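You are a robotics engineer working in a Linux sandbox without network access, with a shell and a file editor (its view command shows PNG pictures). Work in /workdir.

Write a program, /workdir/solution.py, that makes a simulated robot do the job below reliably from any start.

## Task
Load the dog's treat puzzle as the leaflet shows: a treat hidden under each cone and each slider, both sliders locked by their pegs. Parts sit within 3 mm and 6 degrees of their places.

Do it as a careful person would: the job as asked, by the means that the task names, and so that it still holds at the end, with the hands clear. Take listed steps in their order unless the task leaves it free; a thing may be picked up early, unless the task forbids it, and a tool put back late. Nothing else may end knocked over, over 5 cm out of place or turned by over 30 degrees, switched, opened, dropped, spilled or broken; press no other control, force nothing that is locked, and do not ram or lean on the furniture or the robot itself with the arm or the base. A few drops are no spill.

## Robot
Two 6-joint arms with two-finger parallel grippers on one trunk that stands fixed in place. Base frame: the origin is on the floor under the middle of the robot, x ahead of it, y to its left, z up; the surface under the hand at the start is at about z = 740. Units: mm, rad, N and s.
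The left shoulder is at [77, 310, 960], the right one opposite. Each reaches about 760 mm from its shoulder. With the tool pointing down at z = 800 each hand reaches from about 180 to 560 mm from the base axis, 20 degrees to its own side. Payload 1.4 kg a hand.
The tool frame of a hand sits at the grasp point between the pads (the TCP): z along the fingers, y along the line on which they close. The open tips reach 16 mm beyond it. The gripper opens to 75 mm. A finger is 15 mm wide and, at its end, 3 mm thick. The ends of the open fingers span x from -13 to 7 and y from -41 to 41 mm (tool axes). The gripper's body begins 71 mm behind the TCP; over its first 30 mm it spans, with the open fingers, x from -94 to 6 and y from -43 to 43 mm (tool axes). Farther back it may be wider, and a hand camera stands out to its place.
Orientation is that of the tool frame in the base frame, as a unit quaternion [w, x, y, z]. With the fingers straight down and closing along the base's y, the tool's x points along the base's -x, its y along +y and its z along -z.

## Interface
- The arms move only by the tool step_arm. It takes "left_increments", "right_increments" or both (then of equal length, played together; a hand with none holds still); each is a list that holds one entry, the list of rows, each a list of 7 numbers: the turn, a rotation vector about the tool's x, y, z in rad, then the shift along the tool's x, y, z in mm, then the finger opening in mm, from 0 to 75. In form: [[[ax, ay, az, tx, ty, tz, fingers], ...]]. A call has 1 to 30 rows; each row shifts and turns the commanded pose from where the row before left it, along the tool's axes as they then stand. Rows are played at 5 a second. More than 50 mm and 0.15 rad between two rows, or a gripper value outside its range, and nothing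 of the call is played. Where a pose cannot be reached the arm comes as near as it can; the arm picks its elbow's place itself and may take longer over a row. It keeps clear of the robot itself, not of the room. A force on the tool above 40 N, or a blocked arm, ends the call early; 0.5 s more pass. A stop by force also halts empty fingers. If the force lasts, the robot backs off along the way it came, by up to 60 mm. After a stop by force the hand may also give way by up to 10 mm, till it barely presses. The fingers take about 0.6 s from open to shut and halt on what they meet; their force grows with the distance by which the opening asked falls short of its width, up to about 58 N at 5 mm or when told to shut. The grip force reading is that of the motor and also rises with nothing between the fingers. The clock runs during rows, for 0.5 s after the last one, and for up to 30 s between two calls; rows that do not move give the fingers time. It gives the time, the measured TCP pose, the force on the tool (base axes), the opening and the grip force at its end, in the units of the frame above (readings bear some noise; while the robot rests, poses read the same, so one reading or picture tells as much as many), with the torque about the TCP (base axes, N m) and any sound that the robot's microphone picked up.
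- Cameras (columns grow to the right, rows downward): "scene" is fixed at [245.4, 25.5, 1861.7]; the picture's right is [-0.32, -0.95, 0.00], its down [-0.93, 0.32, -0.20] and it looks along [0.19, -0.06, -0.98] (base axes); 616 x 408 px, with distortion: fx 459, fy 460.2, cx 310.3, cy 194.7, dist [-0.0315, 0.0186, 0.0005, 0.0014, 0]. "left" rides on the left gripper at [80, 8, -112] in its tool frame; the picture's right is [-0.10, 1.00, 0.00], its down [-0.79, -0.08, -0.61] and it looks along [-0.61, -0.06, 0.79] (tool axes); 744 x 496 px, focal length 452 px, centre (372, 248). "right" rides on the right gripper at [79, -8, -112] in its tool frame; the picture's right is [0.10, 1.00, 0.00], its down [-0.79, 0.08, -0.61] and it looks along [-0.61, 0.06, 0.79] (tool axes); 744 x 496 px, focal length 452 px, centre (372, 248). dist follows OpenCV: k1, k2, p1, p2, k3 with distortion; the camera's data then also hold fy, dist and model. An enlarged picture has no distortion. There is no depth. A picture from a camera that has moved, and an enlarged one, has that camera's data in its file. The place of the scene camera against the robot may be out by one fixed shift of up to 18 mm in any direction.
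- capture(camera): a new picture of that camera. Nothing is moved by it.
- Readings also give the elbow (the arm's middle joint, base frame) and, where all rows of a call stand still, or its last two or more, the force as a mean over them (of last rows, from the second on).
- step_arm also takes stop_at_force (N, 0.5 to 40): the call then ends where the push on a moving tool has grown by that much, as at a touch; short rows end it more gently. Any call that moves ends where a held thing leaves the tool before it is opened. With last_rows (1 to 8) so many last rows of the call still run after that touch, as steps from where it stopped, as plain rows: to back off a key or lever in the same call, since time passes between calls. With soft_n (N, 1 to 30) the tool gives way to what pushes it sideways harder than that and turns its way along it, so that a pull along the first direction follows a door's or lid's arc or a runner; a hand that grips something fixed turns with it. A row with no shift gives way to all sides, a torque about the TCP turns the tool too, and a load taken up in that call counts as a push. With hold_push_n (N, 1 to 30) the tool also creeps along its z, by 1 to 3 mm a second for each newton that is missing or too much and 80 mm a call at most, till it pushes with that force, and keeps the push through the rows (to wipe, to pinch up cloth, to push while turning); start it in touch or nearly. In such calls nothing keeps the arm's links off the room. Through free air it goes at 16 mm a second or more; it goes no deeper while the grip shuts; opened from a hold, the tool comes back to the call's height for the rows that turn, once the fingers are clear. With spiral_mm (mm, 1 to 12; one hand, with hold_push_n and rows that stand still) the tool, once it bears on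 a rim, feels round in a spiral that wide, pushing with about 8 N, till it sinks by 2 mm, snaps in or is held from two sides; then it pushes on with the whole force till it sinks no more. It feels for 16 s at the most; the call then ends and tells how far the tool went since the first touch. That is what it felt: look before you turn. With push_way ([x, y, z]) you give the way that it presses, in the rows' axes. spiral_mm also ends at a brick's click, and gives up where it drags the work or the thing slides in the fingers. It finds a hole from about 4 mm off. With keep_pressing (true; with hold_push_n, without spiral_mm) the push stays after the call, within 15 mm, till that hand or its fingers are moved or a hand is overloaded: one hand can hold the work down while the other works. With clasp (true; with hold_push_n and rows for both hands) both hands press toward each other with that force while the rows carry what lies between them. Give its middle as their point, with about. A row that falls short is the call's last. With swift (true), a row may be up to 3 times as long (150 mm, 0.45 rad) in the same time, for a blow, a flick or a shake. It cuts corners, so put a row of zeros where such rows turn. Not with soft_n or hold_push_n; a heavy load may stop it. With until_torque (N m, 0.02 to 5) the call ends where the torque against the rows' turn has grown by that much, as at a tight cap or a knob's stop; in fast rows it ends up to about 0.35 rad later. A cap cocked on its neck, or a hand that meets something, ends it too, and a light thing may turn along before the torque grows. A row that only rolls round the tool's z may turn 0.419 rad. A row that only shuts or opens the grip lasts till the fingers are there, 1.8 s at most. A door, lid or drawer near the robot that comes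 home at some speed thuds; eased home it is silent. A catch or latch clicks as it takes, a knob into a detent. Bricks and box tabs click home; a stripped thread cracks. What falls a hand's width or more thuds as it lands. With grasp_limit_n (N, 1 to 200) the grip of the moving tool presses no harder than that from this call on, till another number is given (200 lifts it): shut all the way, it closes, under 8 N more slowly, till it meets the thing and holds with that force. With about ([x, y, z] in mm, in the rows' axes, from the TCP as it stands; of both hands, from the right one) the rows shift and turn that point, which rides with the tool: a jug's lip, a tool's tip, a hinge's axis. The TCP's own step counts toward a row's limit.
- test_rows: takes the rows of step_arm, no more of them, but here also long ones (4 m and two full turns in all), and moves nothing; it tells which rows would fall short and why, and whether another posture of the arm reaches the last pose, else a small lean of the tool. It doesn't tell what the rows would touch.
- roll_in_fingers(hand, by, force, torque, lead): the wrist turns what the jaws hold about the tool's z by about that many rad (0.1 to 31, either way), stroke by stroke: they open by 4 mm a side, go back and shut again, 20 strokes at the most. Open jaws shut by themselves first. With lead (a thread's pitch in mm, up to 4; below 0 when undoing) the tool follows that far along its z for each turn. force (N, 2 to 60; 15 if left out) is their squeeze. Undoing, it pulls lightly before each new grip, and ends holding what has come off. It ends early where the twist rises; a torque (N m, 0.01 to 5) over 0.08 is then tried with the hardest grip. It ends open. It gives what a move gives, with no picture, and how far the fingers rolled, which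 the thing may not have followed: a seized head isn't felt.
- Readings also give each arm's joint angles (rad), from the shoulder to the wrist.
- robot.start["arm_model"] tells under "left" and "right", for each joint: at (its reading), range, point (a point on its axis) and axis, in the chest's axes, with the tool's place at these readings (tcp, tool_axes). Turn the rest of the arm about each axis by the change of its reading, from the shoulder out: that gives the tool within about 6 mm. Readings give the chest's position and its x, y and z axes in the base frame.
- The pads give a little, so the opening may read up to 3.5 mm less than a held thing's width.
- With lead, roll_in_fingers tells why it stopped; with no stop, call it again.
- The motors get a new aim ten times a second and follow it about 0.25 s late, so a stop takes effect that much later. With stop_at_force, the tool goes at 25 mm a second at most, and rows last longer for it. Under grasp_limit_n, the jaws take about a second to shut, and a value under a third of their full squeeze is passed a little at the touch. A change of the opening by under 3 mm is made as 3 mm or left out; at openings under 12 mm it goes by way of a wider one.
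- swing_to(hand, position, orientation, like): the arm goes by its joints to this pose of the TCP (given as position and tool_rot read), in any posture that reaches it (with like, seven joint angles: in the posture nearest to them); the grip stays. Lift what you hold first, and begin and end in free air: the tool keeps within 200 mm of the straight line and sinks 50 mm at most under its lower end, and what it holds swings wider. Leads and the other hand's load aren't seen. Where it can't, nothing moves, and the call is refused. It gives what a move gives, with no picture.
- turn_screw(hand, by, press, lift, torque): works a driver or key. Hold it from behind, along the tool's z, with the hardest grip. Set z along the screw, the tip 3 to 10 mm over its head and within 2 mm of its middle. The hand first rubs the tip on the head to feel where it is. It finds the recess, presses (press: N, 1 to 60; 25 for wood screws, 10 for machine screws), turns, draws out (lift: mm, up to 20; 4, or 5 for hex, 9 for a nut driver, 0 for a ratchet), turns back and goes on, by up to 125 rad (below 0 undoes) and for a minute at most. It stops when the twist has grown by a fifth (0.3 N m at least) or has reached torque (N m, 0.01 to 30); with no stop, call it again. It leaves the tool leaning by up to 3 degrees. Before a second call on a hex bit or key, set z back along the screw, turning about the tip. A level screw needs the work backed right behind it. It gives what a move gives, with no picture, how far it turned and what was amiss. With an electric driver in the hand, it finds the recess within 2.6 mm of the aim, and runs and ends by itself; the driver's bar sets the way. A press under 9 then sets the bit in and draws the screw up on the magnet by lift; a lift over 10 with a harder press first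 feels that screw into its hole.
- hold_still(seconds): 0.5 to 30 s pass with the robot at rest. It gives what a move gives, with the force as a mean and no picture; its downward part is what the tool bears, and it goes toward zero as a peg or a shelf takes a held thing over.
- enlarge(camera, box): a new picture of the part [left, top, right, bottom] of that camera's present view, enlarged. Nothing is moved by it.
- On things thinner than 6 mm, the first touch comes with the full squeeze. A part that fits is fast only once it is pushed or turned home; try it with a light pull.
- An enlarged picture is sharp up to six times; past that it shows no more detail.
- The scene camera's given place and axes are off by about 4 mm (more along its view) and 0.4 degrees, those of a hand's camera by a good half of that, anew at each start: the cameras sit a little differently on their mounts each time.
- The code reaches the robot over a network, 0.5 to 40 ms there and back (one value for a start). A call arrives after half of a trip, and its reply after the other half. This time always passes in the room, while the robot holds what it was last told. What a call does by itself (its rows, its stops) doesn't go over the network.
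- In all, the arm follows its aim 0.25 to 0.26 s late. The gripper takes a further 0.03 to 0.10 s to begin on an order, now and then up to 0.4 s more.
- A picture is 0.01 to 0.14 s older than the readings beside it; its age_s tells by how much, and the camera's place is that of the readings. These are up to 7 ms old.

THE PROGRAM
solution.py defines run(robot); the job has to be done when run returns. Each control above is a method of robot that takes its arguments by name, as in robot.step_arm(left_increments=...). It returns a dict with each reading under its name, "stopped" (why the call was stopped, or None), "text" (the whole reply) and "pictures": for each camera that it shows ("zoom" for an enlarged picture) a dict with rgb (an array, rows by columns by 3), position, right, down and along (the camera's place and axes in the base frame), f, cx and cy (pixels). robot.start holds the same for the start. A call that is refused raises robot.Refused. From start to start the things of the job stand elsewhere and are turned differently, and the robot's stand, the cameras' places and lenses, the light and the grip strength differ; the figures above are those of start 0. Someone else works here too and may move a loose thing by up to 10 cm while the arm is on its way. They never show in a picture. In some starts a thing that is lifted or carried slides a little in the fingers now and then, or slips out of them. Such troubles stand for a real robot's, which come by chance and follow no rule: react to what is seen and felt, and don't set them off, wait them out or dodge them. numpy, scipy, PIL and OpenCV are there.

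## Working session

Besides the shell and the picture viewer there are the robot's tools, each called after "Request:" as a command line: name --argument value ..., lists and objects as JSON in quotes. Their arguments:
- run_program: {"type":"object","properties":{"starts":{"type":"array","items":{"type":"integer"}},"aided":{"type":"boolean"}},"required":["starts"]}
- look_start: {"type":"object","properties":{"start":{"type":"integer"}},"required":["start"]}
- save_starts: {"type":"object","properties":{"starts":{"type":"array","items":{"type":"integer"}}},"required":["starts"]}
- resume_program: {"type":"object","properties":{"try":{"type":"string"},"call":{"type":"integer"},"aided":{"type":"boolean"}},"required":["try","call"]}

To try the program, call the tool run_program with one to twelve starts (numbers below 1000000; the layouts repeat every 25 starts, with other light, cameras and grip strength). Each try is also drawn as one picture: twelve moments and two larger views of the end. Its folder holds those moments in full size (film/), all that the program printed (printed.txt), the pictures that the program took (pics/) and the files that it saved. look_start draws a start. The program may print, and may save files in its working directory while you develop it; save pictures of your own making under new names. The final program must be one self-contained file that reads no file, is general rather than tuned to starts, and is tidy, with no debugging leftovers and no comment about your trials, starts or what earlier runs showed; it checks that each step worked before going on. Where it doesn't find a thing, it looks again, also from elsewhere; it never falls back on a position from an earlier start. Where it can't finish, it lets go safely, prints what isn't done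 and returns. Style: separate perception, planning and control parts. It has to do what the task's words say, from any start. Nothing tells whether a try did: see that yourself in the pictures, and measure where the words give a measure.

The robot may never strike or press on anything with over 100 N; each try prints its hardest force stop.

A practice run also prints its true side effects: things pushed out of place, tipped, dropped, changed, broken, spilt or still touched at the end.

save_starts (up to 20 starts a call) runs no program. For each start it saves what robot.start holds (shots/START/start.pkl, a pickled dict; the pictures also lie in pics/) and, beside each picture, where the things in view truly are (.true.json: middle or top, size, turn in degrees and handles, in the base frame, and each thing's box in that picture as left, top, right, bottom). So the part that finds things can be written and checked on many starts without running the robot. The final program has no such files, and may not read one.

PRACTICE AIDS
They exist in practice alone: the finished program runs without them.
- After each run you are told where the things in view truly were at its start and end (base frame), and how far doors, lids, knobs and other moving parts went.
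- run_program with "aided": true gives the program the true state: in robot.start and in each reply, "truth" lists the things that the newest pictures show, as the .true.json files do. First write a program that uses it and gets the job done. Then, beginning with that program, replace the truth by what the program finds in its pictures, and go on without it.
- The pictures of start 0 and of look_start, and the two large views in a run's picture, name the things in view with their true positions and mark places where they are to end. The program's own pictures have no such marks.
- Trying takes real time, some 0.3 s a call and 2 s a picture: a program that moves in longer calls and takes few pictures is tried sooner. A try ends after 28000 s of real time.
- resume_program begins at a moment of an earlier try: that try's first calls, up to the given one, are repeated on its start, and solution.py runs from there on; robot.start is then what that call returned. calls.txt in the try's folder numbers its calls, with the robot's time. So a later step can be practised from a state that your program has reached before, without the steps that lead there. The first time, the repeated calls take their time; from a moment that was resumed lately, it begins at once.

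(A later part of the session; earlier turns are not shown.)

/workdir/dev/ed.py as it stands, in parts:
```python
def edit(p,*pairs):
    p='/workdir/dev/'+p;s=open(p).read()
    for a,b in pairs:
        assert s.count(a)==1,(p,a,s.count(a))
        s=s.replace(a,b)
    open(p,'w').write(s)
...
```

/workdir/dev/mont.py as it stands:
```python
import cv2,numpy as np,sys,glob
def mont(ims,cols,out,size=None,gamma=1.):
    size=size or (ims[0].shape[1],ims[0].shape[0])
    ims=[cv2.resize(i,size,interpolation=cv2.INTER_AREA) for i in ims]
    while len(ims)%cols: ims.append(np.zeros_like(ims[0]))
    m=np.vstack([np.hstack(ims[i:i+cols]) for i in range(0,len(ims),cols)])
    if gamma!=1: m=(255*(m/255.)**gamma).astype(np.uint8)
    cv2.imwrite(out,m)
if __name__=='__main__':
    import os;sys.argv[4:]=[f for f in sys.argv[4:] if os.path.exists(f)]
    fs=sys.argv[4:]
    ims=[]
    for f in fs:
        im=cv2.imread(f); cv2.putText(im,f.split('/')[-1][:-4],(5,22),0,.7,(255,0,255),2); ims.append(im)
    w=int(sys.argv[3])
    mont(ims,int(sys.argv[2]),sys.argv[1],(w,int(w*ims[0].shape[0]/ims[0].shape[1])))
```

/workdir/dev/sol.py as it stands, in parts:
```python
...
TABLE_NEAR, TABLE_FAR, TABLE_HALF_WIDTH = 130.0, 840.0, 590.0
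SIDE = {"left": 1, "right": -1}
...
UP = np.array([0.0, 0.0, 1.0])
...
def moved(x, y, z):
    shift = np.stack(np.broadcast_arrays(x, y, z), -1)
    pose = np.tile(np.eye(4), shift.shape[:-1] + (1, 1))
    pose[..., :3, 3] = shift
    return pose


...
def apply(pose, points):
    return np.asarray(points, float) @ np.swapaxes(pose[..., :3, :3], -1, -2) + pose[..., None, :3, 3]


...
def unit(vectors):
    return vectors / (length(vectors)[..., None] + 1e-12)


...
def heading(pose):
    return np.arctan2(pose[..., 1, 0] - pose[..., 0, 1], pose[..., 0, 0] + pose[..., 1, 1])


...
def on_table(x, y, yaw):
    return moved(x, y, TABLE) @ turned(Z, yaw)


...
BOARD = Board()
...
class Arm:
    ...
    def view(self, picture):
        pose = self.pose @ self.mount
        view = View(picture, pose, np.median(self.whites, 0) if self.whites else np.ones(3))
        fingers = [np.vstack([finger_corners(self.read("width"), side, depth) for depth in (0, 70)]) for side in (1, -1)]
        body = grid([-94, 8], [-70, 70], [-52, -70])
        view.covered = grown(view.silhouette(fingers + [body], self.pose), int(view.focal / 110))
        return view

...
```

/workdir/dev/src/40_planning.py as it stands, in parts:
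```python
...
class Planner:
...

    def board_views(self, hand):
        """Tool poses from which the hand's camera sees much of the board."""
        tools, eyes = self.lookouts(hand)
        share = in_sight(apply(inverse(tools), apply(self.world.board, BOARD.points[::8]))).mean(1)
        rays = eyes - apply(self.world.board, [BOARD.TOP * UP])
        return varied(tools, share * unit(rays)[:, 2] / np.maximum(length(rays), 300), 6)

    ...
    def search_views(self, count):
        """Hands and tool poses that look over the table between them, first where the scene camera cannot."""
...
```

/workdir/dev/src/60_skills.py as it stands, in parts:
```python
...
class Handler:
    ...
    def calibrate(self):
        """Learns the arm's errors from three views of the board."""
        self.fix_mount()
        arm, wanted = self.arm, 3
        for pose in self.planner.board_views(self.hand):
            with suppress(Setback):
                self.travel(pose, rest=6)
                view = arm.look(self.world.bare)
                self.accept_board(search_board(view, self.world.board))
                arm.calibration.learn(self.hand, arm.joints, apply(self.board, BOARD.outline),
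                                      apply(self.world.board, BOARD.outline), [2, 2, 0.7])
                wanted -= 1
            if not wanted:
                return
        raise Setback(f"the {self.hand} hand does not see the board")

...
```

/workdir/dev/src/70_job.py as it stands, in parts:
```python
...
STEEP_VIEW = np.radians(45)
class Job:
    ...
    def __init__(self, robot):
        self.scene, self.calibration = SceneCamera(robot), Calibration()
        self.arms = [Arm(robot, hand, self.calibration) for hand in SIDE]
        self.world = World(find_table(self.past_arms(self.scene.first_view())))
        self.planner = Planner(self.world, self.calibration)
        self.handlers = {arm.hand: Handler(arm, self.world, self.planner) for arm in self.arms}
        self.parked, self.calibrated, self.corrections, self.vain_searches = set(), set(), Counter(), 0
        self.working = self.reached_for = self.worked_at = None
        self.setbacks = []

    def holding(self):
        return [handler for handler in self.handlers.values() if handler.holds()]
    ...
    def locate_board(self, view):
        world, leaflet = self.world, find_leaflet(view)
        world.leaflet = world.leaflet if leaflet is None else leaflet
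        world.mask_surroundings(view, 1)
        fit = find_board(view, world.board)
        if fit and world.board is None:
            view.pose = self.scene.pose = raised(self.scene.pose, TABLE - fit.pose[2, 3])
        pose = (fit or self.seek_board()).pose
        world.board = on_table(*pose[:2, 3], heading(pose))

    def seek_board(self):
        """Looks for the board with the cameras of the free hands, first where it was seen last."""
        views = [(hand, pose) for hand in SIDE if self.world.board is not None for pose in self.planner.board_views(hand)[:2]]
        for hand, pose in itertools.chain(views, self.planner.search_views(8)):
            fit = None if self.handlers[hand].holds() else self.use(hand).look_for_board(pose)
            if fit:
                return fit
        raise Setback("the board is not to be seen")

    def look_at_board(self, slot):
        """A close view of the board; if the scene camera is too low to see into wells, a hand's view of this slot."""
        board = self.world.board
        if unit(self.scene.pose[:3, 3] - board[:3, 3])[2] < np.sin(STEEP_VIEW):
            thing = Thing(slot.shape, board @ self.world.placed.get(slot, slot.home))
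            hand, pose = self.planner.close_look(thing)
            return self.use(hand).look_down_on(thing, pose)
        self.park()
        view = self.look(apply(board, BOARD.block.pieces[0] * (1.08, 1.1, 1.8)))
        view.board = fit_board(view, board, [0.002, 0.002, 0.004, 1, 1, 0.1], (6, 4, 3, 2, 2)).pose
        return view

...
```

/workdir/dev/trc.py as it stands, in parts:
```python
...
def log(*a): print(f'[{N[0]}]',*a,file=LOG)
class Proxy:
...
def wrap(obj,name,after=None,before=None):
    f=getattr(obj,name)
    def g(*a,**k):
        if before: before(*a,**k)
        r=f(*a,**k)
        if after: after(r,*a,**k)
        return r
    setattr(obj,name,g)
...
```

```bash
cd /workdir/dev; cat > p1.py <<'EOF'
from ed import *
edit('src/70_job.py',
('''        world.board = on_table(*pose[:2, 3], heading(pose))

''','''        world.board = on_table(*pose[:2, 3], heading(pose))
        self.wells_show = fit is not None and unit(view.eye - pose[:3, 3])[2] > np.sin(STEEP_VIEW)

'''),
('''        """Looks for the board with the cameras of the free hands, first where it was seen last."""
        views = [(hand, pose) for hand in SIDE if self.world.board is not None for pose in self.planner.board_views(hand)[:2]]
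        for hand, pose in itertools.chain(views, self.planner.search_views(8)):
''','''        """Looks for the board with the free hands' cameras: first where it was last seen, or mid-table, then all over."""
        likely = self.world.table @ moved((TABLE_NEAR + TABLE_FAR) / 2, 0, 0) if self.world.board is None else self.world.board
        views = [(hand, pose) for hand in SIDE for pose in self.planner.board_views(hand, likely)[:3]]
        for hand, pose in itertools.chain(views, self.planner.search_views(12)):
'''),
('''        """A close view of the board; if the scene camera is too low to see into wells, a hand's view of this slot."""
        board = self.world.board
        if unit(self.scene.pose[:3, 3] - board[:3, 3])[2] < np.sin(STEEP_VIEW):
''','''        """A close view of the board; if the scene camera cannot see into the wells, a hand's view of this slot."""
        board = self.world.board
        if not self.wells_show:
'''),
('''        self.setbacks = []

    def holding''','''        self.setbacks, self.wells_show = [], False

    def holding'''))
edit('src/40_planning.py',
('''    def board_views(self, hand):
        """Tool poses from which the hand's camera sees much of the board."""''','''    def board_views(self, hand, board):
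        """Tool poses from which the hand's camera sees much of a board at this pose."""'''),
('apply(self.world.board, BOARD.points[::8])','apply(board, BOARD.points[::8])'),
('rays = eyes - apply(self.world.board, [BOARD.TOP * UP])','rays = eyes - apply(board, [BOARD.TOP * UP])'))
edit('src/60_skills.py',('self.planner.board_views(self.hand):','self.planner.board_views(self.hand, self.world.board):'))
EOF
python3 p1.py; cat > e12.py <<'EOF'
from trc import *
_fb=sol.find_board
def run(robot):
    b=[t for t in robot.start['truth'] if 'board' in t['name']][0]
    if b['centre'][0]>600 and robot.start['pictures']['scene']['position'][2]>1200:
        sol.find_board=lambda v,k:None
        sol.MOST_STEPS=5
    wrap(Handler,'look_for_board',lambda f,s,p:log('LOOK_FOR_BOARD',s.hand,p[:3,3],f and (f.matched,f.expected,f.pose[:3,3],np.degrees(heading(f.pose)))))
    sol.run(Proxy(robot))
EOF
python3 build.py e12; python3 -c "import sol"
```

```text
(no output)
```

Request:
run_program --starts '[135,110,250,126,127,128,129,131,132,133,134,136]' --aided true

```text
start 135: the program ran to its end; ended at 462 s after 251 calls; force stops 0; side effects: none; picture: runs/052_start135/film.png
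truly, at the start (base frame, mm): puzzle board middle [619.0, -71.0, 756.0], turned -91.0 degrees; round dog treat middle [432.0, 181.0, 746.0], turned -31.0 degrees; round dog treat middle [596.0, 315.0, 746.0], turned -59.0 degrees; round dog treat middle [488.0, 220.0, 746.0], turned 74.0 degrees; round dog treat middle [364.0, -207.0, 746.0], turned -64.0 degrees; round dog treat middle [336.0, -288.0, 746.0], turned -171.0 degrees; puzzle cone middle [461.0, 76.0, 764.0], turned 52.0 degrees; puzzle cone middle [552.0, 220.0, 764.0], turned -75.0 degrees; puzzle cone middle [633.0, -306.0, 764.0], turned -9.0 degrees; puzzle slider middle [565.0, 141.0, 756.0], turned 0.0 degrees; locking peg middle [739.0, 220.0, 765.0], turned 104.0 degrees; puzzle slider middle [730.0, -334.0, 756.0], turned -94.0 degrees; locking peg middle [506.0, -321.0, 765.0], turned -73.0 degrees
truly, at the end (base frame, mm): puzzle board middle [619.0, -71.0, 756.0], turned -91.0 degrees; round dog treat middle [432.0, 181.0, 746.0], turned -31.0 degrees; round dog treat middle [596.0, 315.0, 746.0], turned -59.0 degrees; round dog treat middle [572.0, 25.0, 754.0], turned 46.0 degrees; round dog treat middle [570.0, -69.0, 754.0], turned -133.0 degrees; round dog treat middle [567.0, -163.0, 754.0], turned 132.0 degrees; puzzle cone middle [461.0, 76.0, 764.0], turned 52.0 degrees; puzzle cone middle [552.0, 220.0, 764.0], turned -75.0 degrees; puzzle cone middle [633.0, -306.0, 764.0], turned -9.0 degrees; puzzle slider middle [565.0, 141.0, 756.0], turned 0.0 degrees; locking peg middle [739.0, 220.0, 765.0], turned 104.0 degrees; puzzle slider middle [730.0, -334.0, 756.0], turned -94.0 degrees; locking peg middle [506.0, -321.0, 765.0], turned -73.0 degrees
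Not done: the treat under slider 1 is not in its place; the slider 1 is not in its place; the peg behind slider 1 is not in its place; the treat under slider 2 is not in its place; the slider 2 is not in its place; the peg behind slider 2 is not in its place; the cone 1 is not in its place; the cone 2 is not in its place; the cone 3 is not in its place.

start 110: the program ran to its end; ended at 1272 s after 889 calls; force stops 0; side effects: none; picture: runs/052_start110/film.png
truly, at the start (base frame, mm): puzzle board middle [619.0, -71.0, 756.0], turned -91.0 degrees; round dog treat middle [432.0, 181.0, 746.0], turned -31.0 degrees; round dog treat middle [596.0, 315.0, 746.0], turned -59.0 degrees; round dog treat middle [488.0, 220.0, 746.0], turned 74.0 degrees; round dog treat middle [364.0, -207.0, 746.0], turned -64.0 degrees; round dog treat middle [336.0, -288.0, 746.0], turned -171.0 degrees; puzzle cone middle [461.0, 76.0, 764.0], turned 52.0 degrees; puzzle cone middle [552.0, 220.0, 764.0], turned -75.0 degrees; puzzle cone middle [633.0, -306.0, 764.0], turned -9.0 degrees; puzzle slider middle [565.0, 141.0, 756.0], turned 0.0 degrees; locking peg middle [739.0, 220.0, 765.0], turned 104.0 degrees; puzzle slider middle [730.0, -334.0, 756.0], turned -94.0 degrees; locking peg middle [506.0, -321.0, 765.0], turned -73.0 degrees
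truly, at the end (base frame, mm): puzzle board middle [619.0, -71.0, 756.0], turned -91.0 degrees; round dog treat middle [570.0, -69.0, 754.0], turned 24.0 degrees; puzzle cone middle [568.0, -164.0, 786.0], turned 51.0 degrees; puzzle cone middle [572.0, 25.0, 786.0], turned -27.0 degrees; puzzle cone middle [569.0, -70.0, 786.0], turned 30.0 degrees; puzzle slider middle [671.0, -24.0, 778.0], turned 88.0 degrees; locking peg middle [671.0, 19.0, 773.0], turned 73.0 degrees; puzzle slider middle [669.0, -119.0, 778.0], turned -91.0 degrees; locking peg middle [668.0, -161.0, 773.0], turned -124.0 degrees
Looking again: the treat is not where it should be.
Looking again: the treat has shifted in the fingers.
Looking again: the treat has shifted in the fingers.
Looking again: the board is not where it should be.
Looking again: the treat has shifted in the fingers.
The puzzle is loaded.

start 250: the program ran to its end; ended at 819 s after 642 calls; force stops 0; side effects: none; picture: runs/052_start250/film.png
truly, at the start (base frame, mm): puzzle board middle [509.0, -101.0, 756.0], turned -173.0 degrees; round dog treat middle [400.0, 80.0, 746.0], turned 7.0 degrees; round dog treat middle [316.0, 102.0, 746.0], turned 156.0 degrees; round dog treat middle [504.0, 226.0, 746.0], turned 102.0 degrees; round dog treat middle [436.0, -370.0, 746.0], turned 73.0 degrees; round dog treat middle [370.0, -400.0, 746.0], turned 121.0 degrees; puzzle cone middle [495.0, 86.0, 764.0], turned 66.0 degrees; puzzle cone middle [522.0, 163.0, 764.0], turned -75.0 degrees; puzzle cone middle [530.0, -473.0, 764.0], turned 51.0 degrees; puzzle slider middle [630.0, 67.0, 756.0], turned -99.0 degrees; locking peg middle [594.0, 189.0, 765.0], turned -15.0 degrees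; puzzle slider middle [694.0, -287.0, 756.0], turned -8.0 degrees; locking peg middle [569.0, -272.0, 765.0], turned -97.0 degrees
truly, at the end (base frame, mm): puzzle board middle [509.0, -101.0, 756.0], turned -173.0 degrees; round dog treat middle [503.0, -52.0, 754.0], turned 98.0 degrees; puzzle cone middle [597.0, -39.0, 786.0], turned 63.0 degrees; puzzle cone middle [408.0, -63.0, 786.0], turned -148.0 degrees; puzzle cone middle [503.0, -52.0, 786.0], turned 108.0 degrees; puzzle slider middle [468.0, -158.0, 778.0], turned -173.0 degrees; locking peg middle [425.0, -161.0, 773.0], turned 2.0 degrees; puzzle slider middle [562.0, -145.0, 778.0], turned 7.0 degrees; locking peg middle [605.0, -140.0, 773.0], turned -60.0 degrees
Looking again: the slider has shifted in the fingers.
The puzzle is loaded.

start 126: the program ran to its end; ended at 768 s after 605 calls; force stops 0; side effects: none; picture: runs/052_start126/film.png
truly, at the start (base frame, mm): puzzle board middle [450.0, -116.0, 756.0], turned -17.0 degrees; round dog treat middle [422.0, 118.0, 746.0], turned -89.0 degrees; round dog treat middle [307.0, 76.0, 746.0], turned -29.0 degrees; round dog treat middle [365.0, 141.0, 746.0], turned 57.0 degrees; round dog treat middle [472.0, -309.0, 746.0], turned 81.0 degrees; round dog treat middle [383.0, -357.0, 746.0], turned -41.0 degrees; puzzle cone middle [506.0, 87.0, 764.0], turned -71.0 degrees; puzzle cone middle [499.0, 301.0, 764.0], turned 8.0 degrees; puzzle cone middle [593.0, -464.0, 764.0], turned -143.0 degrees; puzzle slider middle [588.0, 137.0, 756.0], turned -147.0 degrees; locking peg middle [560.0, 218.0, 765.0], turned -100.0 degrees; puzzle slider middle [707.0, -344.0, 756.0], turned -98.0 degrees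; locking peg middle [670.0, -271.0, 765.0], turned -29.0 degrees
truly, at the end (base frame, mm): puzzle board middle [450.0, -116.0, 756.0], turned -17.0 degrees; round dog treat middle [435.0, -164.0, 754.0], turned -45.0 degrees; round dog treat middle [526.0, -192.0, 754.0], turned 62.0 degrees; puzzle cone middle [527.0, -192.0, 786.0], turned -88.0 degrees; puzzle cone middle [345.0, -137.0, 786.0], turned -48.0 degrees; puzzle cone middle [437.0, -164.0, 786.0], turned -160.0 degrees; puzzle slider middle [419.0, -54.0, 778.0], turned 165.0 degrees; locking peg middle [379.0, -42.0, 773.0], turned -106.0 degrees; puzzle slider middle [510.0, -83.0, 778.0], turned -17.0 degrees; locking peg middle [551.0, -94.0, 773.0], turned 54.0 degrees
The puzzle is loaded.

start 127: the program ran to its end; ended at 964 s after 699 calls; force stops 0; side effects: none; picture: runs/052_start127/film.png
truly, at the start (base frame, mm): puzzle board middle [425.0, -155.0, 756.0], turned -1.0 degrees; round dog treat middle [342.0, -10.0, 746.0], turned -68.0 degrees; round dog treat middle [384.0, 99.0, 746.0], turned 17.0 degrees; round dog treat middle [465.0, 214.0, 746.0], turned -79.0 degrees; round dog treat middle [286.0, -310.0, 746.0], turned -41.0 degrees; round dog treat middle [496.0, -354.0, 746.0], turned -54.0 degrees; puzzle cone middle [485.0, 19.0, 764.0], turned 107.0 degrees; puzzle cone middle [641.0, 115.0, 764.0], turned 65.0 degrees; puzzle cone middle [460.0, -495.0, 764.0], turned 33.0 degrees; puzzle slider middle [718.0, 44.0, 756.0], turned 4.0 degrees; locking peg middle [727.0, 179.0, 765.0], turned -6.0 degrees; puzzle slider middle [646.0, -369.0, 756.0], turned -48.0 degrees; locking peg middle [552.0, -317.0, 765.0], turned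 -88.0 degrees; flower block middle [365.0, 815.0, 749.0], turned -90.0 degrees
truly, at the end (base frame, mm): puzzle board middle [425.0, -155.0, 756.0], turned -1.0 degrees; puzzle cone middle [425.0, -205.0, 786.0], turned 6.0 degrees; puzzle cone middle [330.0, -202.0, 786.0], turned 3.0 degrees; puzzle cone middle [519.0, -208.0, 786.0], turned -169.0 degrees; puzzle slider middle [379.0, -103.0, 778.0], turned 178.0 degrees; locking peg middle [516.0, -107.0, 773.0], turned -166.0 degrees; puzzle slider middle [475.0, -106.0, 778.0], turned 0.0 degrees; locking peg middle [337.0, -103.0, 773.0], turned -50.0 degrees; flower block middle [365.0, 815.0, 749.0], turned -90.0 degrees
Looking again: the treat is not where it should be.
The puzzle is loaded.

start 128: the program ran to its end; ended at 841 s after 630 calls; force stops 0; side effects: none; picture: runs/052_start128/film.png
truly, at the start (base frame, mm): puzzle board middle [483.0, -124.0, 756.0], turned -4.0 degrees; round dog treat middle [369.0, 65.0, 746.0], turned 120.0 degrees; round dog treat middle [374.0, 185.0, 746.0], turned -31.0 degrees; round dog treat middle [491.0, 253.0, 746.0], turned 26.0 degrees; round dog treat middle [464.0, -269.0, 746.0], turned -84.0 degrees; round dog treat middle [471.0, -451.0, 746.0], turned 40.0 degrees; puzzle cone middle [536.0, 105.0, 764.0], turned -41.0 degrees; puzzle cone middle [591.0, 253.0, 764.0], turned -149.0 degrees; puzzle cone middle [448.0, -331.0, 764.0], turned -84.0 degrees; puzzle slider middle [639.0, 85.0, 756.0], turned 3.0 degrees; locking peg middle [555.0, 326.0, 765.0], turned 126.0 degrees; puzzle slider middle [678.0, -317.0, 756.0], turned 148.0 degrees; locking peg middle [698.0, -222.0, 765.0], turned -170.0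 degrees
truly, at the end (base frame, mm): puzzle board middle [483.0, -124.0, 756.0], turned -4.0 degrees; puzzle cone middle [574.0, -181.0, 786.0], turned -45.0 degrees; puzzle cone middle [385.0, -168.0, 786.0], turned 158.0 degrees; puzzle cone middle [479.0, -174.0, 786.0], turned -88.0 degrees; puzzle slider middle [439.0, -71.0, 778.0], turned -4.0 degrees; locking peg middle [396.0, -68.0, 773.0], turned 121.0 degrees; puzzle slider middle [534.0, -78.0, 778.0], turned 175.0 degrees; locking peg middle [576.0, -81.0, 773.0], turned -113.0 degrees
The puzzle is loaded.

start 129: the program ran to its end; ended at 883 s after 662 calls; force stops 0; side effects: none; picture: runs/052_start129/film.png
truly, at the start (base frame, mm): puzzle board middle [500.0, -183.0, 756.0], turned 175.0 degrees; round dog treat middle [332.0, -33.0, 746.0], turned 88.0 degrees; round dog treat middle [368.0, 47.0, 746.0], turned 174.0 degrees; round dog treat middle [402.0, 227.0, 746.0], turned 110.0 degrees; round dog treat middle [492.0, -354.0, 746.0], turned -71.0 degrees; round dog treat middle [369.0, -443.0, 746.0], turned 9.0 degrees; puzzle cone middle [495.0, 6.0, 764.0], turned -89.0 degrees; puzzle cone middle [615.0, 169.0, 764.0], turned -97.0 degrees; puzzle cone middle [552.0, -574.0, 764.0], turned -116.0 degrees; puzzle slider middle [668.0, 46.0, 756.0], turned 144.0 degrees; locking peg middle [565.0, 100.0, 765.0], turned 9.0 degrees; puzzle slider middle [692.0, -447.0, 756.0], turned -180.0 degrees; locking peg middle [559.0, -391.0, 765.0], turned -18.0 degrees
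truly, at the end (base frame, mm): puzzle board middle [500.0, -183.0, 756.0], turned 175.0 degrees; puzzle cone middle [504.0, -134.0, 786.0], turned -145.0 degrees; puzzle cone middle [409.0, -125.0, 786.0], turned -152.0 degrees; puzzle cone middle [599.0, -142.0, 786.0], turned -71.0 degrees; puzzle slider middle [448.0, -229.0, 778.0], turned -4.0 degrees; locking peg middle [406.0, -225.0, 773.0], turned -165.0 degrees; puzzle slider middle [543.0, -237.0, 778.0], turned 175.0 degrees; locking peg middle [585.0, -241.0, 773.0], turned 18.0 degrees
The puzzle is loaded.

start 131: the program ran to its end; ended at 921 s after 720 calls; force stops 0; side effects: none; picture: runs/052_start131/film.png
truly, at the start (base frame, mm): puzzle board middle [434.0, -164.0, 756.0], turned 155.0 degrees; round dog treat middle [311.0, 63.0, 746.0], turned -94.0 degrees; round dog treat middle [200.0, 61.0, 746.0], turned 158.0 degrees; round dog treat middle [363.0, 208.0, 746.0], turned -177.0 degrees; round dog treat middle [426.0, -365.0, 746.0], turned -74.0 degrees; round dog treat middle [484.0, -492.0, 746.0], turned 159.0 degrees; puzzle cone middle [466.0, 64.0, 764.0], turned 102.0 degrees; puzzle cone middle [459.0, 175.0, 764.0], turned 106.0 degrees; puzzle cone middle [600.0, -481.0, 764.0], turned 129.0 degrees; puzzle slider middle [612.0, 57.0, 756.0], turned -55.0 degrees; locking peg middle [609.0, 220.0, 765.0], turned 76.0 degrees; puzzle slider middle [604.0, -381.0, 756.0], turned 73.0 degrees; locking peg middle [502.0, -371.0, 765.0], turned -171.0 degrees; flower block middle [365.0, 815.0, 749.0], turned -90.0 degrees
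truly, at the end (base frame, mm): puzzle board middle [434.0, -164.0, 756.0], turned 155.0 degrees; round dog treat middle [540.0, -160.0, 754.0], turned 141.0 degrees; round dog treat middle [455.0, -117.0, 754.0], turned 95.0 degrees; puzzle cone middle [455.0, -118.0, 786.0], turned 17.0 degrees; puzzle cone middle [368.0, -78.0, 786.0], turned 51.0 degrees; puzzle cone middle [540.0, -158.0, 786.0], turned 103.0 degrees; puzzle slider middle [369.0, -189.0, 778.0], turned 156.0 degrees; locking peg middle [331.0, -171.0, 773.0], turned 61.0 degrees; puzzle slider middle [455.0, -230.0, 778.0], turned 155.0 degrees; locking peg middle [494.0, -247.0, 773.0], turned -156.0 degrees
Looking again: the slider has shifted in the fingers.
The puzzle is loaded.

start 132: the program ran to its end; ended at 778 s after 592 calls; force stops 0; side effects: none; picture: runs/052_start132/film.png
truly, at the start (base frame, mm): puzzle board middle [482.0, -205.0, 756.0], turned 169.0 degrees; round dog treat middle [419.0, 22.0, 746.0], turned -39.0 degrees; round dog treat middle [349.0, 51.0, 746.0], turned -110.0 degrees; round dog treat middle [437.0, 208.0, 746.0], turned -31.0 degrees; round dog treat middle [387.0, -422.0, 746.0], turned -109.0 degrees; round dog treat middle [525.0, -476.0, 746.0], turned -103.0 degrees; puzzle cone middle [492.0, -28.0, 764.0], turned -65.0 degrees; puzzle cone middle [583.0, 126.0, 764.0], turned 171.0 degrees; puzzle cone middle [671.0, -555.0, 764.0], turned 73.0 degrees; puzzle slider middle [620.0, -20.0, 756.0], turned 7.0 degrees; locking peg middle [654.0, 124.0, 765.0], turned -2.0 degrees; puzzle slider middle [611.0, -463.0, 756.0], turned -136.0 degrees; locking peg middle [557.0, -375.0, 765.0], turned -89.0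 degrees; flower block middle [365.0, 765.0, 749.0], turned -90.0 degrees
truly, at the end (base frame, mm): puzzle board middle [482.0, -205.0, 756.0], turned 169.0 degrees; round dog treat middle [493.0, -157.0, 754.0], turned -153.0 degrees; puzzle cone middle [584.0, -175.0, 786.0], turned -56.0 degrees; puzzle cone middle [398.0, -138.0, 786.0], turned 119.0 degrees; puzzle cone middle [491.0, -156.0, 786.0], turned 97.0 degrees; puzzle slider middle [519.0, -264.0, 778.0], turned -11.0 degrees; locking peg middle [384.0, -237.0, 773.0], turned -16.0 degrees; puzzle slider middle [425.0, -246.0, 778.0], turned 169.0 degrees; locking peg middle [560.0, -271.0, 773.0], turned -51.0 degrees
The puzzle is loaded.

start 133: the program ran to its end; ended at 766 s after 609 calls; force stops 0; side effects: none; picture: runs/052_start133/film.png
truly, at the start (base frame, mm): puzzle board middle [535.0, -9.0, 756.0], turned -94.0 degrees; round dog treat middle [308.0, 106.0, 746.0], turned 133.0 degrees; round dog treat middle [292.0, 202.0, 746.0], turned 90.0 degrees; round dog treat middle [364.0, 341.0, 746.0], turned -22.0 degrees; round dog treat middle [422.0, -211.0, 746.0], turned 154.0 degrees; round dog treat middle [338.0, -261.0, 746.0], turned -49.0 degrees; puzzle cone middle [377.0, 228.0, 764.0], turned 18.0 degrees; puzzle cone middle [550.0, 293.0, 764.0], turned -60.0 degrees; puzzle cone middle [453.0, -353.0, 764.0], turned -98.0 degrees; puzzle slider middle [697.0, 221.0, 756.0], turned 107.0 degrees; locking peg middle [650.0, 307.0, 765.0], turned -162.0 degrees; puzzle slider middle [612.0, -245.0, 756.0], turned 50.0 degrees; locking peg middle [526.0, -289.0, 765.0], turned -132.0 degrees
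truly, at the end (base frame, mm): puzzle board middle [535.0, -9.0, 756.0], turned -94.0 degrees; puzzle cone middle [491.0, 90.0, 786.0], turned -76.0 degrees; puzzle cone middle [484.0, -5.0, 786.0], turned -112.0 degrees; puzzle cone middle [479.0, -101.0, 786.0], turned -104.0 degrees; puzzle slider middle [589.0, 35.0, 778.0], turned 86.0 degrees; locking peg middle [592.0, 78.0, 773.0], turned 153.0 degrees; puzzle slider middle [581.0, -60.0, 778.0], turned 86.0 degrees; locking peg middle [578.0, -102.0, 773.0], turned -87.0 degrees
The puzzle is loaded.

start 134: the program ran to its end; ended at 754 s after 580 calls; force stops 0; side effects: none; picture: runs/052_start134/film.png
truly, at the start (base frame, mm): puzzle board middle [496.0, -104.0, 756.0], turned 6.0 degrees; round dog treat middle [491.0, 74.0, 746.0], turned 129.0 degrees; round dog treat middle [443.0, 142.0, 746.0], turned -142.0 degrees; round dog treat middle [290.0, 175.0, 746.0], turned -98.0 degrees; round dog treat middle [365.0, -258.0, 746.0], turned -113.0 degrees; round dog treat middle [430.0, -305.0, 746.0], turned 157.0 degrees; puzzle cone middle [530.0, 177.0, 764.0], turned -71.0 degrees; puzzle cone middle [507.0, 279.0, 764.0], turned -155.0 degrees; puzzle cone middle [574.0, -428.0, 764.0], turned 15.0 degrees; puzzle slider middle [614.0, 75.0, 756.0], turned -149.0 degrees; locking peg middle [604.0, 253.0, 765.0], turned -2.0 degrees; puzzle slider middle [557.0, -313.0, 756.0], turned 86.0 degrees; locking peg middle [495.0, -257.0, 765.0], turned 31.0 degrees
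truly, at the end (base frame, mm): puzzle board middle [496.0, -104.0, 756.0], turned 6.0 degrees; puzzle cone middle [406.0, -163.0, 786.0], turned -125.0 degrees; puzzle cone middle [501.0, -153.0, 786.0], turned 131.0 degrees; puzzle cone middle [596.0, -143.0, 786.0], turned 30.0 degrees; puzzle slider middle [443.0, -58.0, 778.0], turned -174.0 degrees; locking peg middle [401.0, -63.0, 773.0], turned 14.0 degrees; puzzle slider middle [538.0, -48.0, 778.0], turned -174.0 degrees; locking peg middle [580.0, -45.0, 773.0], turned 57.0 degrees
The puzzle is loaded.

start 136: the program ran to its end; ended at 876 s after 628 calls; force stops 0; side effects: none; picture: runs/052_start136/film.png
truly, at the start (base frame, mm): puzzle board middle [468.0, -167.0, 756.0], turned 180.0 degrees; round dog treat middle [347.0, 42.0, 746.0], turned 41.0 degrees; round dog treat middle [392.0, 127.0, 746.0], turned -79.0 degrees; round dog treat middle [325.0, 139.0, 746.0], turned 168.0 degrees; round dog treat middle [246.0, -204.0, 746.0], turned -145.0 degrees; round dog treat middle [372.0, -310.0, 746.0], turned -96.0 degrees; puzzle cone middle [476.0, 43.0, 764.0], turned -63.0 degrees; puzzle cone middle [499.0, 198.0, 764.0], turned 157.0 degrees; puzzle cone middle [440.0, -594.0, 764.0], turned -146.0 degrees; puzzle slider middle [560.0, 62.0, 756.0], turned 31.0 degrees; locking peg middle [650.0, 116.0, 765.0], turned -116.0 degrees; puzzle slider middle [640.0, -323.0, 756.0], turned -157.0 degrees; locking peg middle [538.0, -314.0, 765.0], turned -69.0 degrees
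truly, at the end (base frame, mm): puzzle board middle [468.0, -167.0, 756.0], turned 180.0 degrees; round dog treat middle [563.0, -117.0, 754.0], turned -109.0 degrees; puzzle cone middle [562.0, -118.0, 786.0], turned -63.0 degrees; puzzle cone middle [372.0, -117.0, 786.0], turned 96.0 degrees; puzzle cone middle [468.0, -117.0, 786.0], turned -96.0 degrees; puzzle slider middle [420.0, -218.0, 778.0], turned 0.0 degrees; locking peg middle [377.0, -216.0, 773.0], turned -139.0 degrees; puzzle slider middle [515.0, -218.0, 778.0], turned 180.0 degrees; locking peg middle [558.0, -217.0, 773.0], turned 21.0 degrees
The puzzle is loaded.
```

```bash
cd /workdir/dev; ls *.py | tr '\n' ' '; ls ../runs/052_start110 | head -20; grep "TRUTH" ../runs/052_start127/log.txt | tail -3 | cut -c1-400; grep "TRANSFER\|SETBACK\|RIGHTING\|STROKING\|EXAMINED\|LOOK_AROUND\|SLIDING\|TILTED" ../runs/052_start110/log.txt | cut -c1-170
```

```text
a1.py a2.py a3.py a4.py a5.py base.py build.py dbg.py e1.py e10.py e11.py e12.py e2.py e3.py e4.py e5.py e6.py e7.py e8.py e9.py ed.py mont.py off.py p1.py res.py slips.py sol.py t1.py t2.py t3.py t4.py t5.py t6.py t7.py t8.py t9.py trc.py v0.py calls.txt
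d
film
film.png
log.txt
pics
printed.txt
solution.py
state
[604]   TRUTH board [425.0, -155.0, 756.0] -1.0 treat [49.1 50.9 14. ] t0; treat [ 96.9 -50.3  14. ] t0; treat [-94.1 -49.7  14. ] t0; treat [-47.9  51.2  14. ] t0; treat [ -0.2 -48.   14. ] t0; cone [ 94.9 -51.4  46. ] t0; slider [-46.9  51.2  38. ] t0; peg [90.1 49.6 33. ] t0; slider [49.1 49.9 38. ] t0; peg [-88.9  50.5  33. ] t0
[653]   TRUTH board [425.0, -155.0, 756.0] -1.0 treat [49.1 50.9 14. ] t0; treat [ 96.9 -50.3  14. ] t0; treat [-94.1 -49.7  14. ] t0; treat [-47.9  51.2  14. ] t0; treat [ -0.2 -48.   14. ] t0; cone [  0.9 -50.   46. ] t0; cone [ 94.9 -51.4  46. ] t0; slider [-46.9  51.2  38. ] t0; peg [90.1 49.6 33. ] t0; slider [49.1 49.9 38. ] t0; peg [-88.9  50.5  33. ] t0
[699]   TRUTH board [425.0, -155.0, 756.0] -1.0 treat [49.1 50.9 14. ] t0; treat [ 96.9 -50.3  14. ] t0; treat [-94.1 -49.7  14. ] t0; treat [-47.9  51.2  14. ] t0; treat [ -0.2 -48.   14. ] t0; cone [  0.9 -50.   46. ] t0; cone [-94.2 -48.7  46. ] t0; cone [ 94.9 -51.4  46. ] t0; slider [-46.9  51.2  38. ] t0; peg [90.1 49.6 33. ] t0; slider [49.1 49.9 38. ] t0; peg [-88.9  50.5  33. ] t0
[44] LOOK_AROUND right [ 290.62 -420.06  900.  ] [('t', 341, -284, 740), ('t', 369, -202, 740), ('t', 439, 188, 740), ('t', 493, 217, 740), ('t', 601, 318, 740), ('s', 74
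[47] LOOK_AROUND left [436. 300. 900.] [('t', 341, -284, 740), ('t', 369, -202, 740), ('t', 439, 188, 740), ('t', 493, 217, 740), ('t', 601, 318, 740), ('s', 741, -321, 7
[52] TRANSFER ('left', 'treat', array([493.35, 217.14, 740.  ]), 'tilt', 30, 'treat under cone 1', np.float64(0.43))
[97] TRANSFER ('right', 'treat', array([ 368.96, -202.27,  740.  ]), 'tilt', 30, 'treat under cone 2', np.float64(0.53))
[143] TRANSFER ('right', 'treat', array([ 341.16, -284.25,  740.  ]), 'tilt', 25, 'treat under cone 3', np.float64(0.56))
[179] TRANSFER ('right', 'treat', array([439.03, 187.59, 740.  ]), 'tilt', 45, 'treat under slider 2', np.float64(2.51))
[242] STROKING treat under slider 2 right 45 100.0
[262] SETBACK the treat is not where it should be
[271] STROKING treat under slider 2 right 45 100.0
[308] TRANSFER ('left', 'treat', array([600.52, 318.42, 740.  ]), 'tilt', 50, 'treat under slider 1', np.float64(4.06))
[335] SETBACK the treat has shifted in the fingers
[340] SETBACK the treat has shifted in the fingers
[356] TRANSFER ('left', 'treat', array([268.45, -66.57, 740.  ]), 'tilt', 50, 'treat under slider 1', np.float64(4.06))
[399] SETBACK the board is not where it should be
[410] SETBACK the treat has shifted in the fingers
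[426] TRANSFER ('left', 'treat', array([ 270.53, -155.48,  740.  ]), 'tilt', 50, 'treat under slider 1', np.float64(4.73))
[501] TRANSFER ('left', 'slider', array([570.69, 145.52, 740.  ]), 'tilt', 20, None, np.float64(4.71))
[525] TRANSFER ('left', 'slider', array([360.88,  -4.16, 740.  ]), 'tilt', 52, 'slider 1', np.float64(3.61))
[573] TRANSFER ('right', 'slider', array([ 741.21, -320.95,  740.  ]), 'tilt', 56, None, np.float64(5.89))
[601] TRANSFER ('right', 'slider', array([363.82, -10.76, 740.  ]), 'tilt', 45, 'slider 2', np.float64(2.51))
[667] TRANSFER ('right', 'peg', array([ 511.94, -312.12,  740.  ]), 'tilt', 45, 'peg behind slider 2', np.float64(2.65))
[702] TRANSFER ('left', 'peg', array([750.63, 236.45, 740.  ]), 'tilt', 52, 'peg behind slider 1', np.float64(3.69))
[744] TRANSFER ('right', 'cone', array([466.66,  81.97, 740.  ]), 'tilt', 30, 'cone 3', np.float64(0.12))
[787] TRANSFER ('left', 'cone', array([560.49, 230.69, 740.  ]), 'tilt', 30, 'cone 1', np.float64(0.15))
[842] TRANSFER ('right', 'cone', array([ 640.62, -294.92,  740.  ]), 'tilt', 35, 'cone 2', np.float64(0.35))
```

```bash
cd /workdir/dev; awk -F'[][]' '$2>=322 && $2<=342 || $2>=385 && $2<=412' ../runs/052_start110/log.txt | grep -v "fit board [0-9]/\|TRUTH" | cut -c1-190
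```

```text
[323]   step l n=5 t=446  F=[-3.1  2.4 -0.1] w=26.6 g=3.1 lag [ 0.15 -0.41  1.19] q [-29.  68.  40.  17.  -5.  -2.]
[324]  refind board 192/206 [ 0.15 -0.18  0.04  1.23 -2.79 -0.38]
[325]  fit treat 96/145 [ 0.02  0.01 -0.06 -0.11  0.06  0.01] at [677.37 -16.29 826.16]
[326]  SEARCH treat 106/145 [-0.01  0.04 -0.01  0.01 -0.02 -0.01]
[327]  fit treat 97/145 [ 0.03 -0.02 -0.04 -0.14  0.08  0.02] at [677.34 -16.28 826.16]
[327]   held [10.55  0.01 17.21] ax [-0.77 -0.   -0.64] on board [-50.56  49.15  86.26] axis [-0.23  0.02] yaw 69.8
[327] ALIGN
[328]   step l n=13 t=453  F=[-0.9  0.4  0.6] w=26.6 g=3.4 lag [-0.09  1.89  0.21] q [-29.  72.  42.  11.  -5.  -2.]
[329]  fit board 200/226 [-0.04 -0.01 -0.15 -0.01  1.   -0.22]
[330]  fit treat 99/145 [ 0.02 -0.02 -0.05  0.06 -0.03 -0.01] at [678.08 -16.97 780.12]
[331]  SEARCH treat 104/145 [ 0.   -0.   -0.03  0.2  -0.09 -0.03]
[332]  fit treat 101/145 [ 0.01 -0.01 -0.03 -0.16  0.07  0.02] at [678.06 -16.96 780.12]
[332]   held [10.51  0.01 17.26] ax [-0.77 -0.   -0.64] on board [-48.89  49.64  40.46] axis [-0.01  0.35] yaw 69.7
[332] ALIGN
[333]   step l n=8 t=459  F=[-2.6  1.9  0.9] w=26.6 g=3.5 lag [-0.5  -0.18  0.36] q [-29.  75.  43.   9.  -5.  -2.]
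[334]  fit board 219/224 [-0.05  0.04  0.1  -0.57 -0.55  0.03]
[335]  fit treat 53/77 [-0.07 -0.1   0.    0.42 -0.17 -0.04] at [678.25 -18.19 758.9 ]
[335] SETBACK the treat has shifted in the fingers
[335] SET_DOWN
[337]   step l n=8 t=468  F=[-0.5 -0.4  0.6] w=26.6 g=3.7 lag [ 1.76 -1.28 -1.98] q [-67.  37. 115. -22.   3.   8.]
[338]  fit treat 57/146 [-1.23 -0.2   0.34 -0.36  1.1  -2.36] at [ 270.64 -147.66  762.68]
[339]  SEARCH treat 108/146 [-4.45 -3.3  -1.67 -0.14  0.7  -3.36]
[340]  fit treat 96/146 [ 0.05 -0.07 -0.05 -0.03  0.14  0.03] at [ 270.84 -147.92  761.72]
[340] SETBACK the treat has shifted in the fingers
[340] SET_DOWN
[341]   step l n=13 t=475  F=[ 0.3  0.8 -0.9] w=26.6 g=3.1 lag [ 0.39 -2.71 -1.35] q [-53.  30. 118.   1.  34.  52.]
[342]  fit treat 97/146 [0.03 0.04 0.03 0.04 0.09 0.03] at [271.74 -59.71 765.49]
[385]  fit treat 58/85 [-0.   -0.02 -0.01  0.33 -0.12 -0.04] at [680.6  -17.69 759.37]
[386]  SEARCH treat 0/3 [ 5.63 14.98 -0.09 -1.68 21.96 23.74]
[387]  fit treat 7/56 [ 0.35 -0.05 -1.15 -0.13  0.04  0.08] at [678.47   4.43 783.23]
[387]   held [10.33 -0.03 17.23] ax [-0.77 -0.   -0.64] on board [-47.1   51.59  19.73] axis [-0.28 -0.14] yaw -169.8
[388]   step l n=4 t=550  F=[ 3.5 -1.7 -1.4] w=26.1 g=7.1 lag [ 1.08 -0.1  -0.16] q [-29.  75.  43.   8.  -6.  -2.]
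[389]  fit board 218/229 [-0.05 -0.06 -0.02  0.43  0.17  1.  ]
[390]  fit treat 12/42 [0.07 0.05 0.01 0.   0.02 0.  ] at [680.19 -16.97 758.58]
[391]  SEARCH treat 2/2 [17.55 46.56 -0.34 -8.78 25.   28.21]
[392]  fit treat 11/51 [-0.05 -0.29 -0.46 -0.62  0.14  0.06] at [670.79   8.15 786.84]
[392]   held [ 9.36  0.05 16.69] ax [-0.81 -0.   -0.58] on board [-47.64  50.96  19.01] axis [1.22 4.22] yaw -169.8
[393]   step l n=11 t=556  F=[1.1 0.2 8.5] w=26.1 g=6.4 lag [-0.42 -0.89  5.92] q [-30.  70.  54.  -3.  -6.  -2.]
[394]  fit board 17/209 [ 0.05  0.03  0.01 -0.22  0.14 -0.14]
[394]  refind board 216/222 [ 0.22 -0.1   0.   -0.11 -0.89 -2.72]
[395]  fit treat 49/98 [ 0.22 -0.16  0.02 -0.12  0.06 -0.03] at [678.82 -17.6  765.68]
[396]  SEARCH treat 78/107 [-1.26 -3.71  0.09  6.94 -3.03 -1.22]
[397]  fit treat 77/106 [-0.03 -0.08 -0.   -0.43  0.2   0.  ] at [685.45 -20.49 764.5 ]
[397]   held [11.68  0.1  18.14] ax [-0.84 -0.   -0.54] on board [-47.31  51.73  25.43] axis [-0.02  2.66] yaw -169.8
[398]   step l n=6 t=561  F=[-6.7  2.1 20. ] w=26.1 g=6.4 lag [ 1.3  -0.31  9.83] q [-30.  68.  59.  -8.  -7.  -2.]
[399]  fit board 17/213 [ 0.14  0.   -0.01  0.13  0.06  0.65]
[399]  refind board 14/211 [ 0.06  0.02 -0.01  0.54  0.8  -2.3 ]
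[399] SETBACK the board is not where it should be
[400]   step l n=8 t=563  F=[-1.   1.1 -0.5] w=26.1 g=6.8 lag [-0.79 -0.76 -8.54] q [-30.  65.  59.  -5.  -7.  -1.]
[401]   step l n=24 t=569  F=[-0.4 -0.3 -1.1] w=26.1 g=6.5 lag [-0.63  0.42 -7.5 ] q [ -5.  25. 123.   7. -53. -60.]
[405]  fit board 62/509 [-0.17  0.    2.4  -2.41 -0.99 -0.  ]
[405]  fit board 196/510 [-0.02 -0.64 -1.12 -8.64 -5.51  0.01]
[405]  fit board 144/539 [-0.07 -0.07  0.09 -2.62 -2.12 -0.  ]
[405]  fit board 472/516 [-0.09 -0.67  0.09 -1.17 -2.37  0.  ]
[405]  fit board 472/516 [-0.09 -0.67  0.    0.   -0.    0.  ]
[405] SURVEY board [626.24 -62.82] -91.2 [('s', 741, -321), ('p', 512, -312), ('p', 751, 236), ('c', 641, -295), ('c', 467, 82), ('c', 559, 231), ('s', 571, 146)] placed t[0.8 0.4] t[-0.2 -0
[405] SET_DOWN
[407]   step l n=7 t=580  F=[0.6 0.5 0.1] w=26.1 g=6.3 lag [ 0.59 -0.03 -2.49] q [-67.  36. 117. -25.   3.   5.]
[408]  fit treat 66/149 [ 0.33 -0.08 -0.34 -0.13 -0.01 -0.02] at [ 269.42 -146.75  764.54]
[409]  SEARCH treat 104/144 [-6.53 -2.62 -0.19 -0.11  0.05  1.63]
[410]  fit treat 97/144 [ 0.01  0.   -0.12 -0.05  0.11  0.03] at [ 269.39 -146.58  766.22]
[410] SETBACK the treat has shifted in the fingers
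[410] SET_DOWN
[411]   step l n=8 t=586  F=[-0.4  1.8 -0.3] w=26.1 g=6.8 lag [ 0.38  0.44 -1.7 ] q [-67.  38. 109. -12.   3.   5.]
[412]  fit treat 94/144 [-0.01  0.02 -0.04  0.01 -0.02 -0.01] at [ 269.41 -146.85  765.18]
```

```bash
cd /workdir/runs/052_start110/d; ls | awk -F_ '($1>=333 && $1<=340) || ($1>=378 && $1<=399)' | grep jpg | tr '\n' ' '; cd /workdir/dev; python3 mont.py /tmp/m.png 4 460 ../runs/052_start110/d/{0332_treat,0334_board,0335_treat,0338_treat,0385_treat,0386_search,0390_treat,0392_treat,0395_treat,0396_search,0397_treat,0399_board}.jpg;  awk -F'[][]' '$2>=374 && $2<=385' ../runs/052_start110/log.txt | cut -c1-190
```

```text
0334_board.jpg 0335_treat.jpg 0338_treat.jpg 0339_search.jpg 0340_treat.jpg 0378_search.jpg 0379_treat.jpg 0381_board.jpg 0382_treat.jpg 0384_board.jpg 0385_treat.jpg 0386_search.jpg 0387_treat.jpg 0389_board.jpg 0390_treat.jpg 0391_search.jpg 0392_treat.jpg 0394_board.jpg 0395_treat.jpg 0396_search.jpg 0397_treat.jpg 0399_board.jpg [374]  fit treat 93/144 [ 0.01 -0.02 -0.12 -0.05  0.03  0.01] at [677.51 -16.99 825.3 ]
[374]   held [10.63  0.04 16.8 ] ax [-0.77 -0.   -0.64] on board [-46.86  47.26  85.27] axis [0.04 0.27] yaw -170.7
[374] ALIGN
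[375]   step l n=13 t=538  F=[ 1.6 -1.2 -0.2] w=26.1 g=6.9 lag [-2.46 -0.13 -2.03] q [-29.  73.  42.  12.  -5.  -2.]
[376]  fit board 174/226 [-0.02  0.03 -0.09 -1.03 -0.26  0.61]
[376]  refind board 173/225 [ 0.08 -0.16  0.04  2.34 -0.2   0.42]
[377]  fit treat 99/144 [-0.02 -0.   -0.16  0.   -0.02 -0.  ] at [677.75 -15.77 778.07]
[378]  SEARCH treat 108/144 [-0.01 -0.   -0.07  0.    0.01 -0.01]
[379]  fit treat 100/144 [-0.07 -0.09 -0.13  0.05 -0.04  0.01] at [677.8  -15.78 778.08]
[379]   held [10.64  0.02 16.79] ax [-0.77 -0.   -0.64] on board [-48.31  48.23  37.47] axis [0.29 0.33] yaw -170.4
[379] ALIGN
[380]   step l n=7 t=544  F=[-2.2  0.7  0.8] w=26.1 g=6.4 lag [-0.5  -0.89  0.59] q [-29.  75.  43.   9.  -6.  -2.]
[381]  fit board 208/214 [-0.04 -0.03 -0.15 -0.88 -0.89 -1.02]
[382]  fit treat 66/87 [-0.07 -0.06 -0.02  0.16 -0.11 -0.01] at [679.28 -17.03 760.31]
[382]   held [10.52 -0.03 16.94] ax [-0.77 -0.   -0.64] on board [-48.06  50.49  20.72] axis [ 0.12 -0.2 ] yaw -170.2
[383]   step l n=4 t=546  F=[-0.8  0.2 -0.7] w=26.1 g=6.3 lag [ 1.41 -0.36  0.72] q [-29.  75.  42.   9.  -6.  -2.]
[384]  fit board 211/222 [-0.04  0.04  0.08  0.29  0.23  0.11]
[385]  fit treat 58/85 [-0.   -0.02 -0.01  0.33 -0.12 -0.04] at [680.6  -17.69 759.37]
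```

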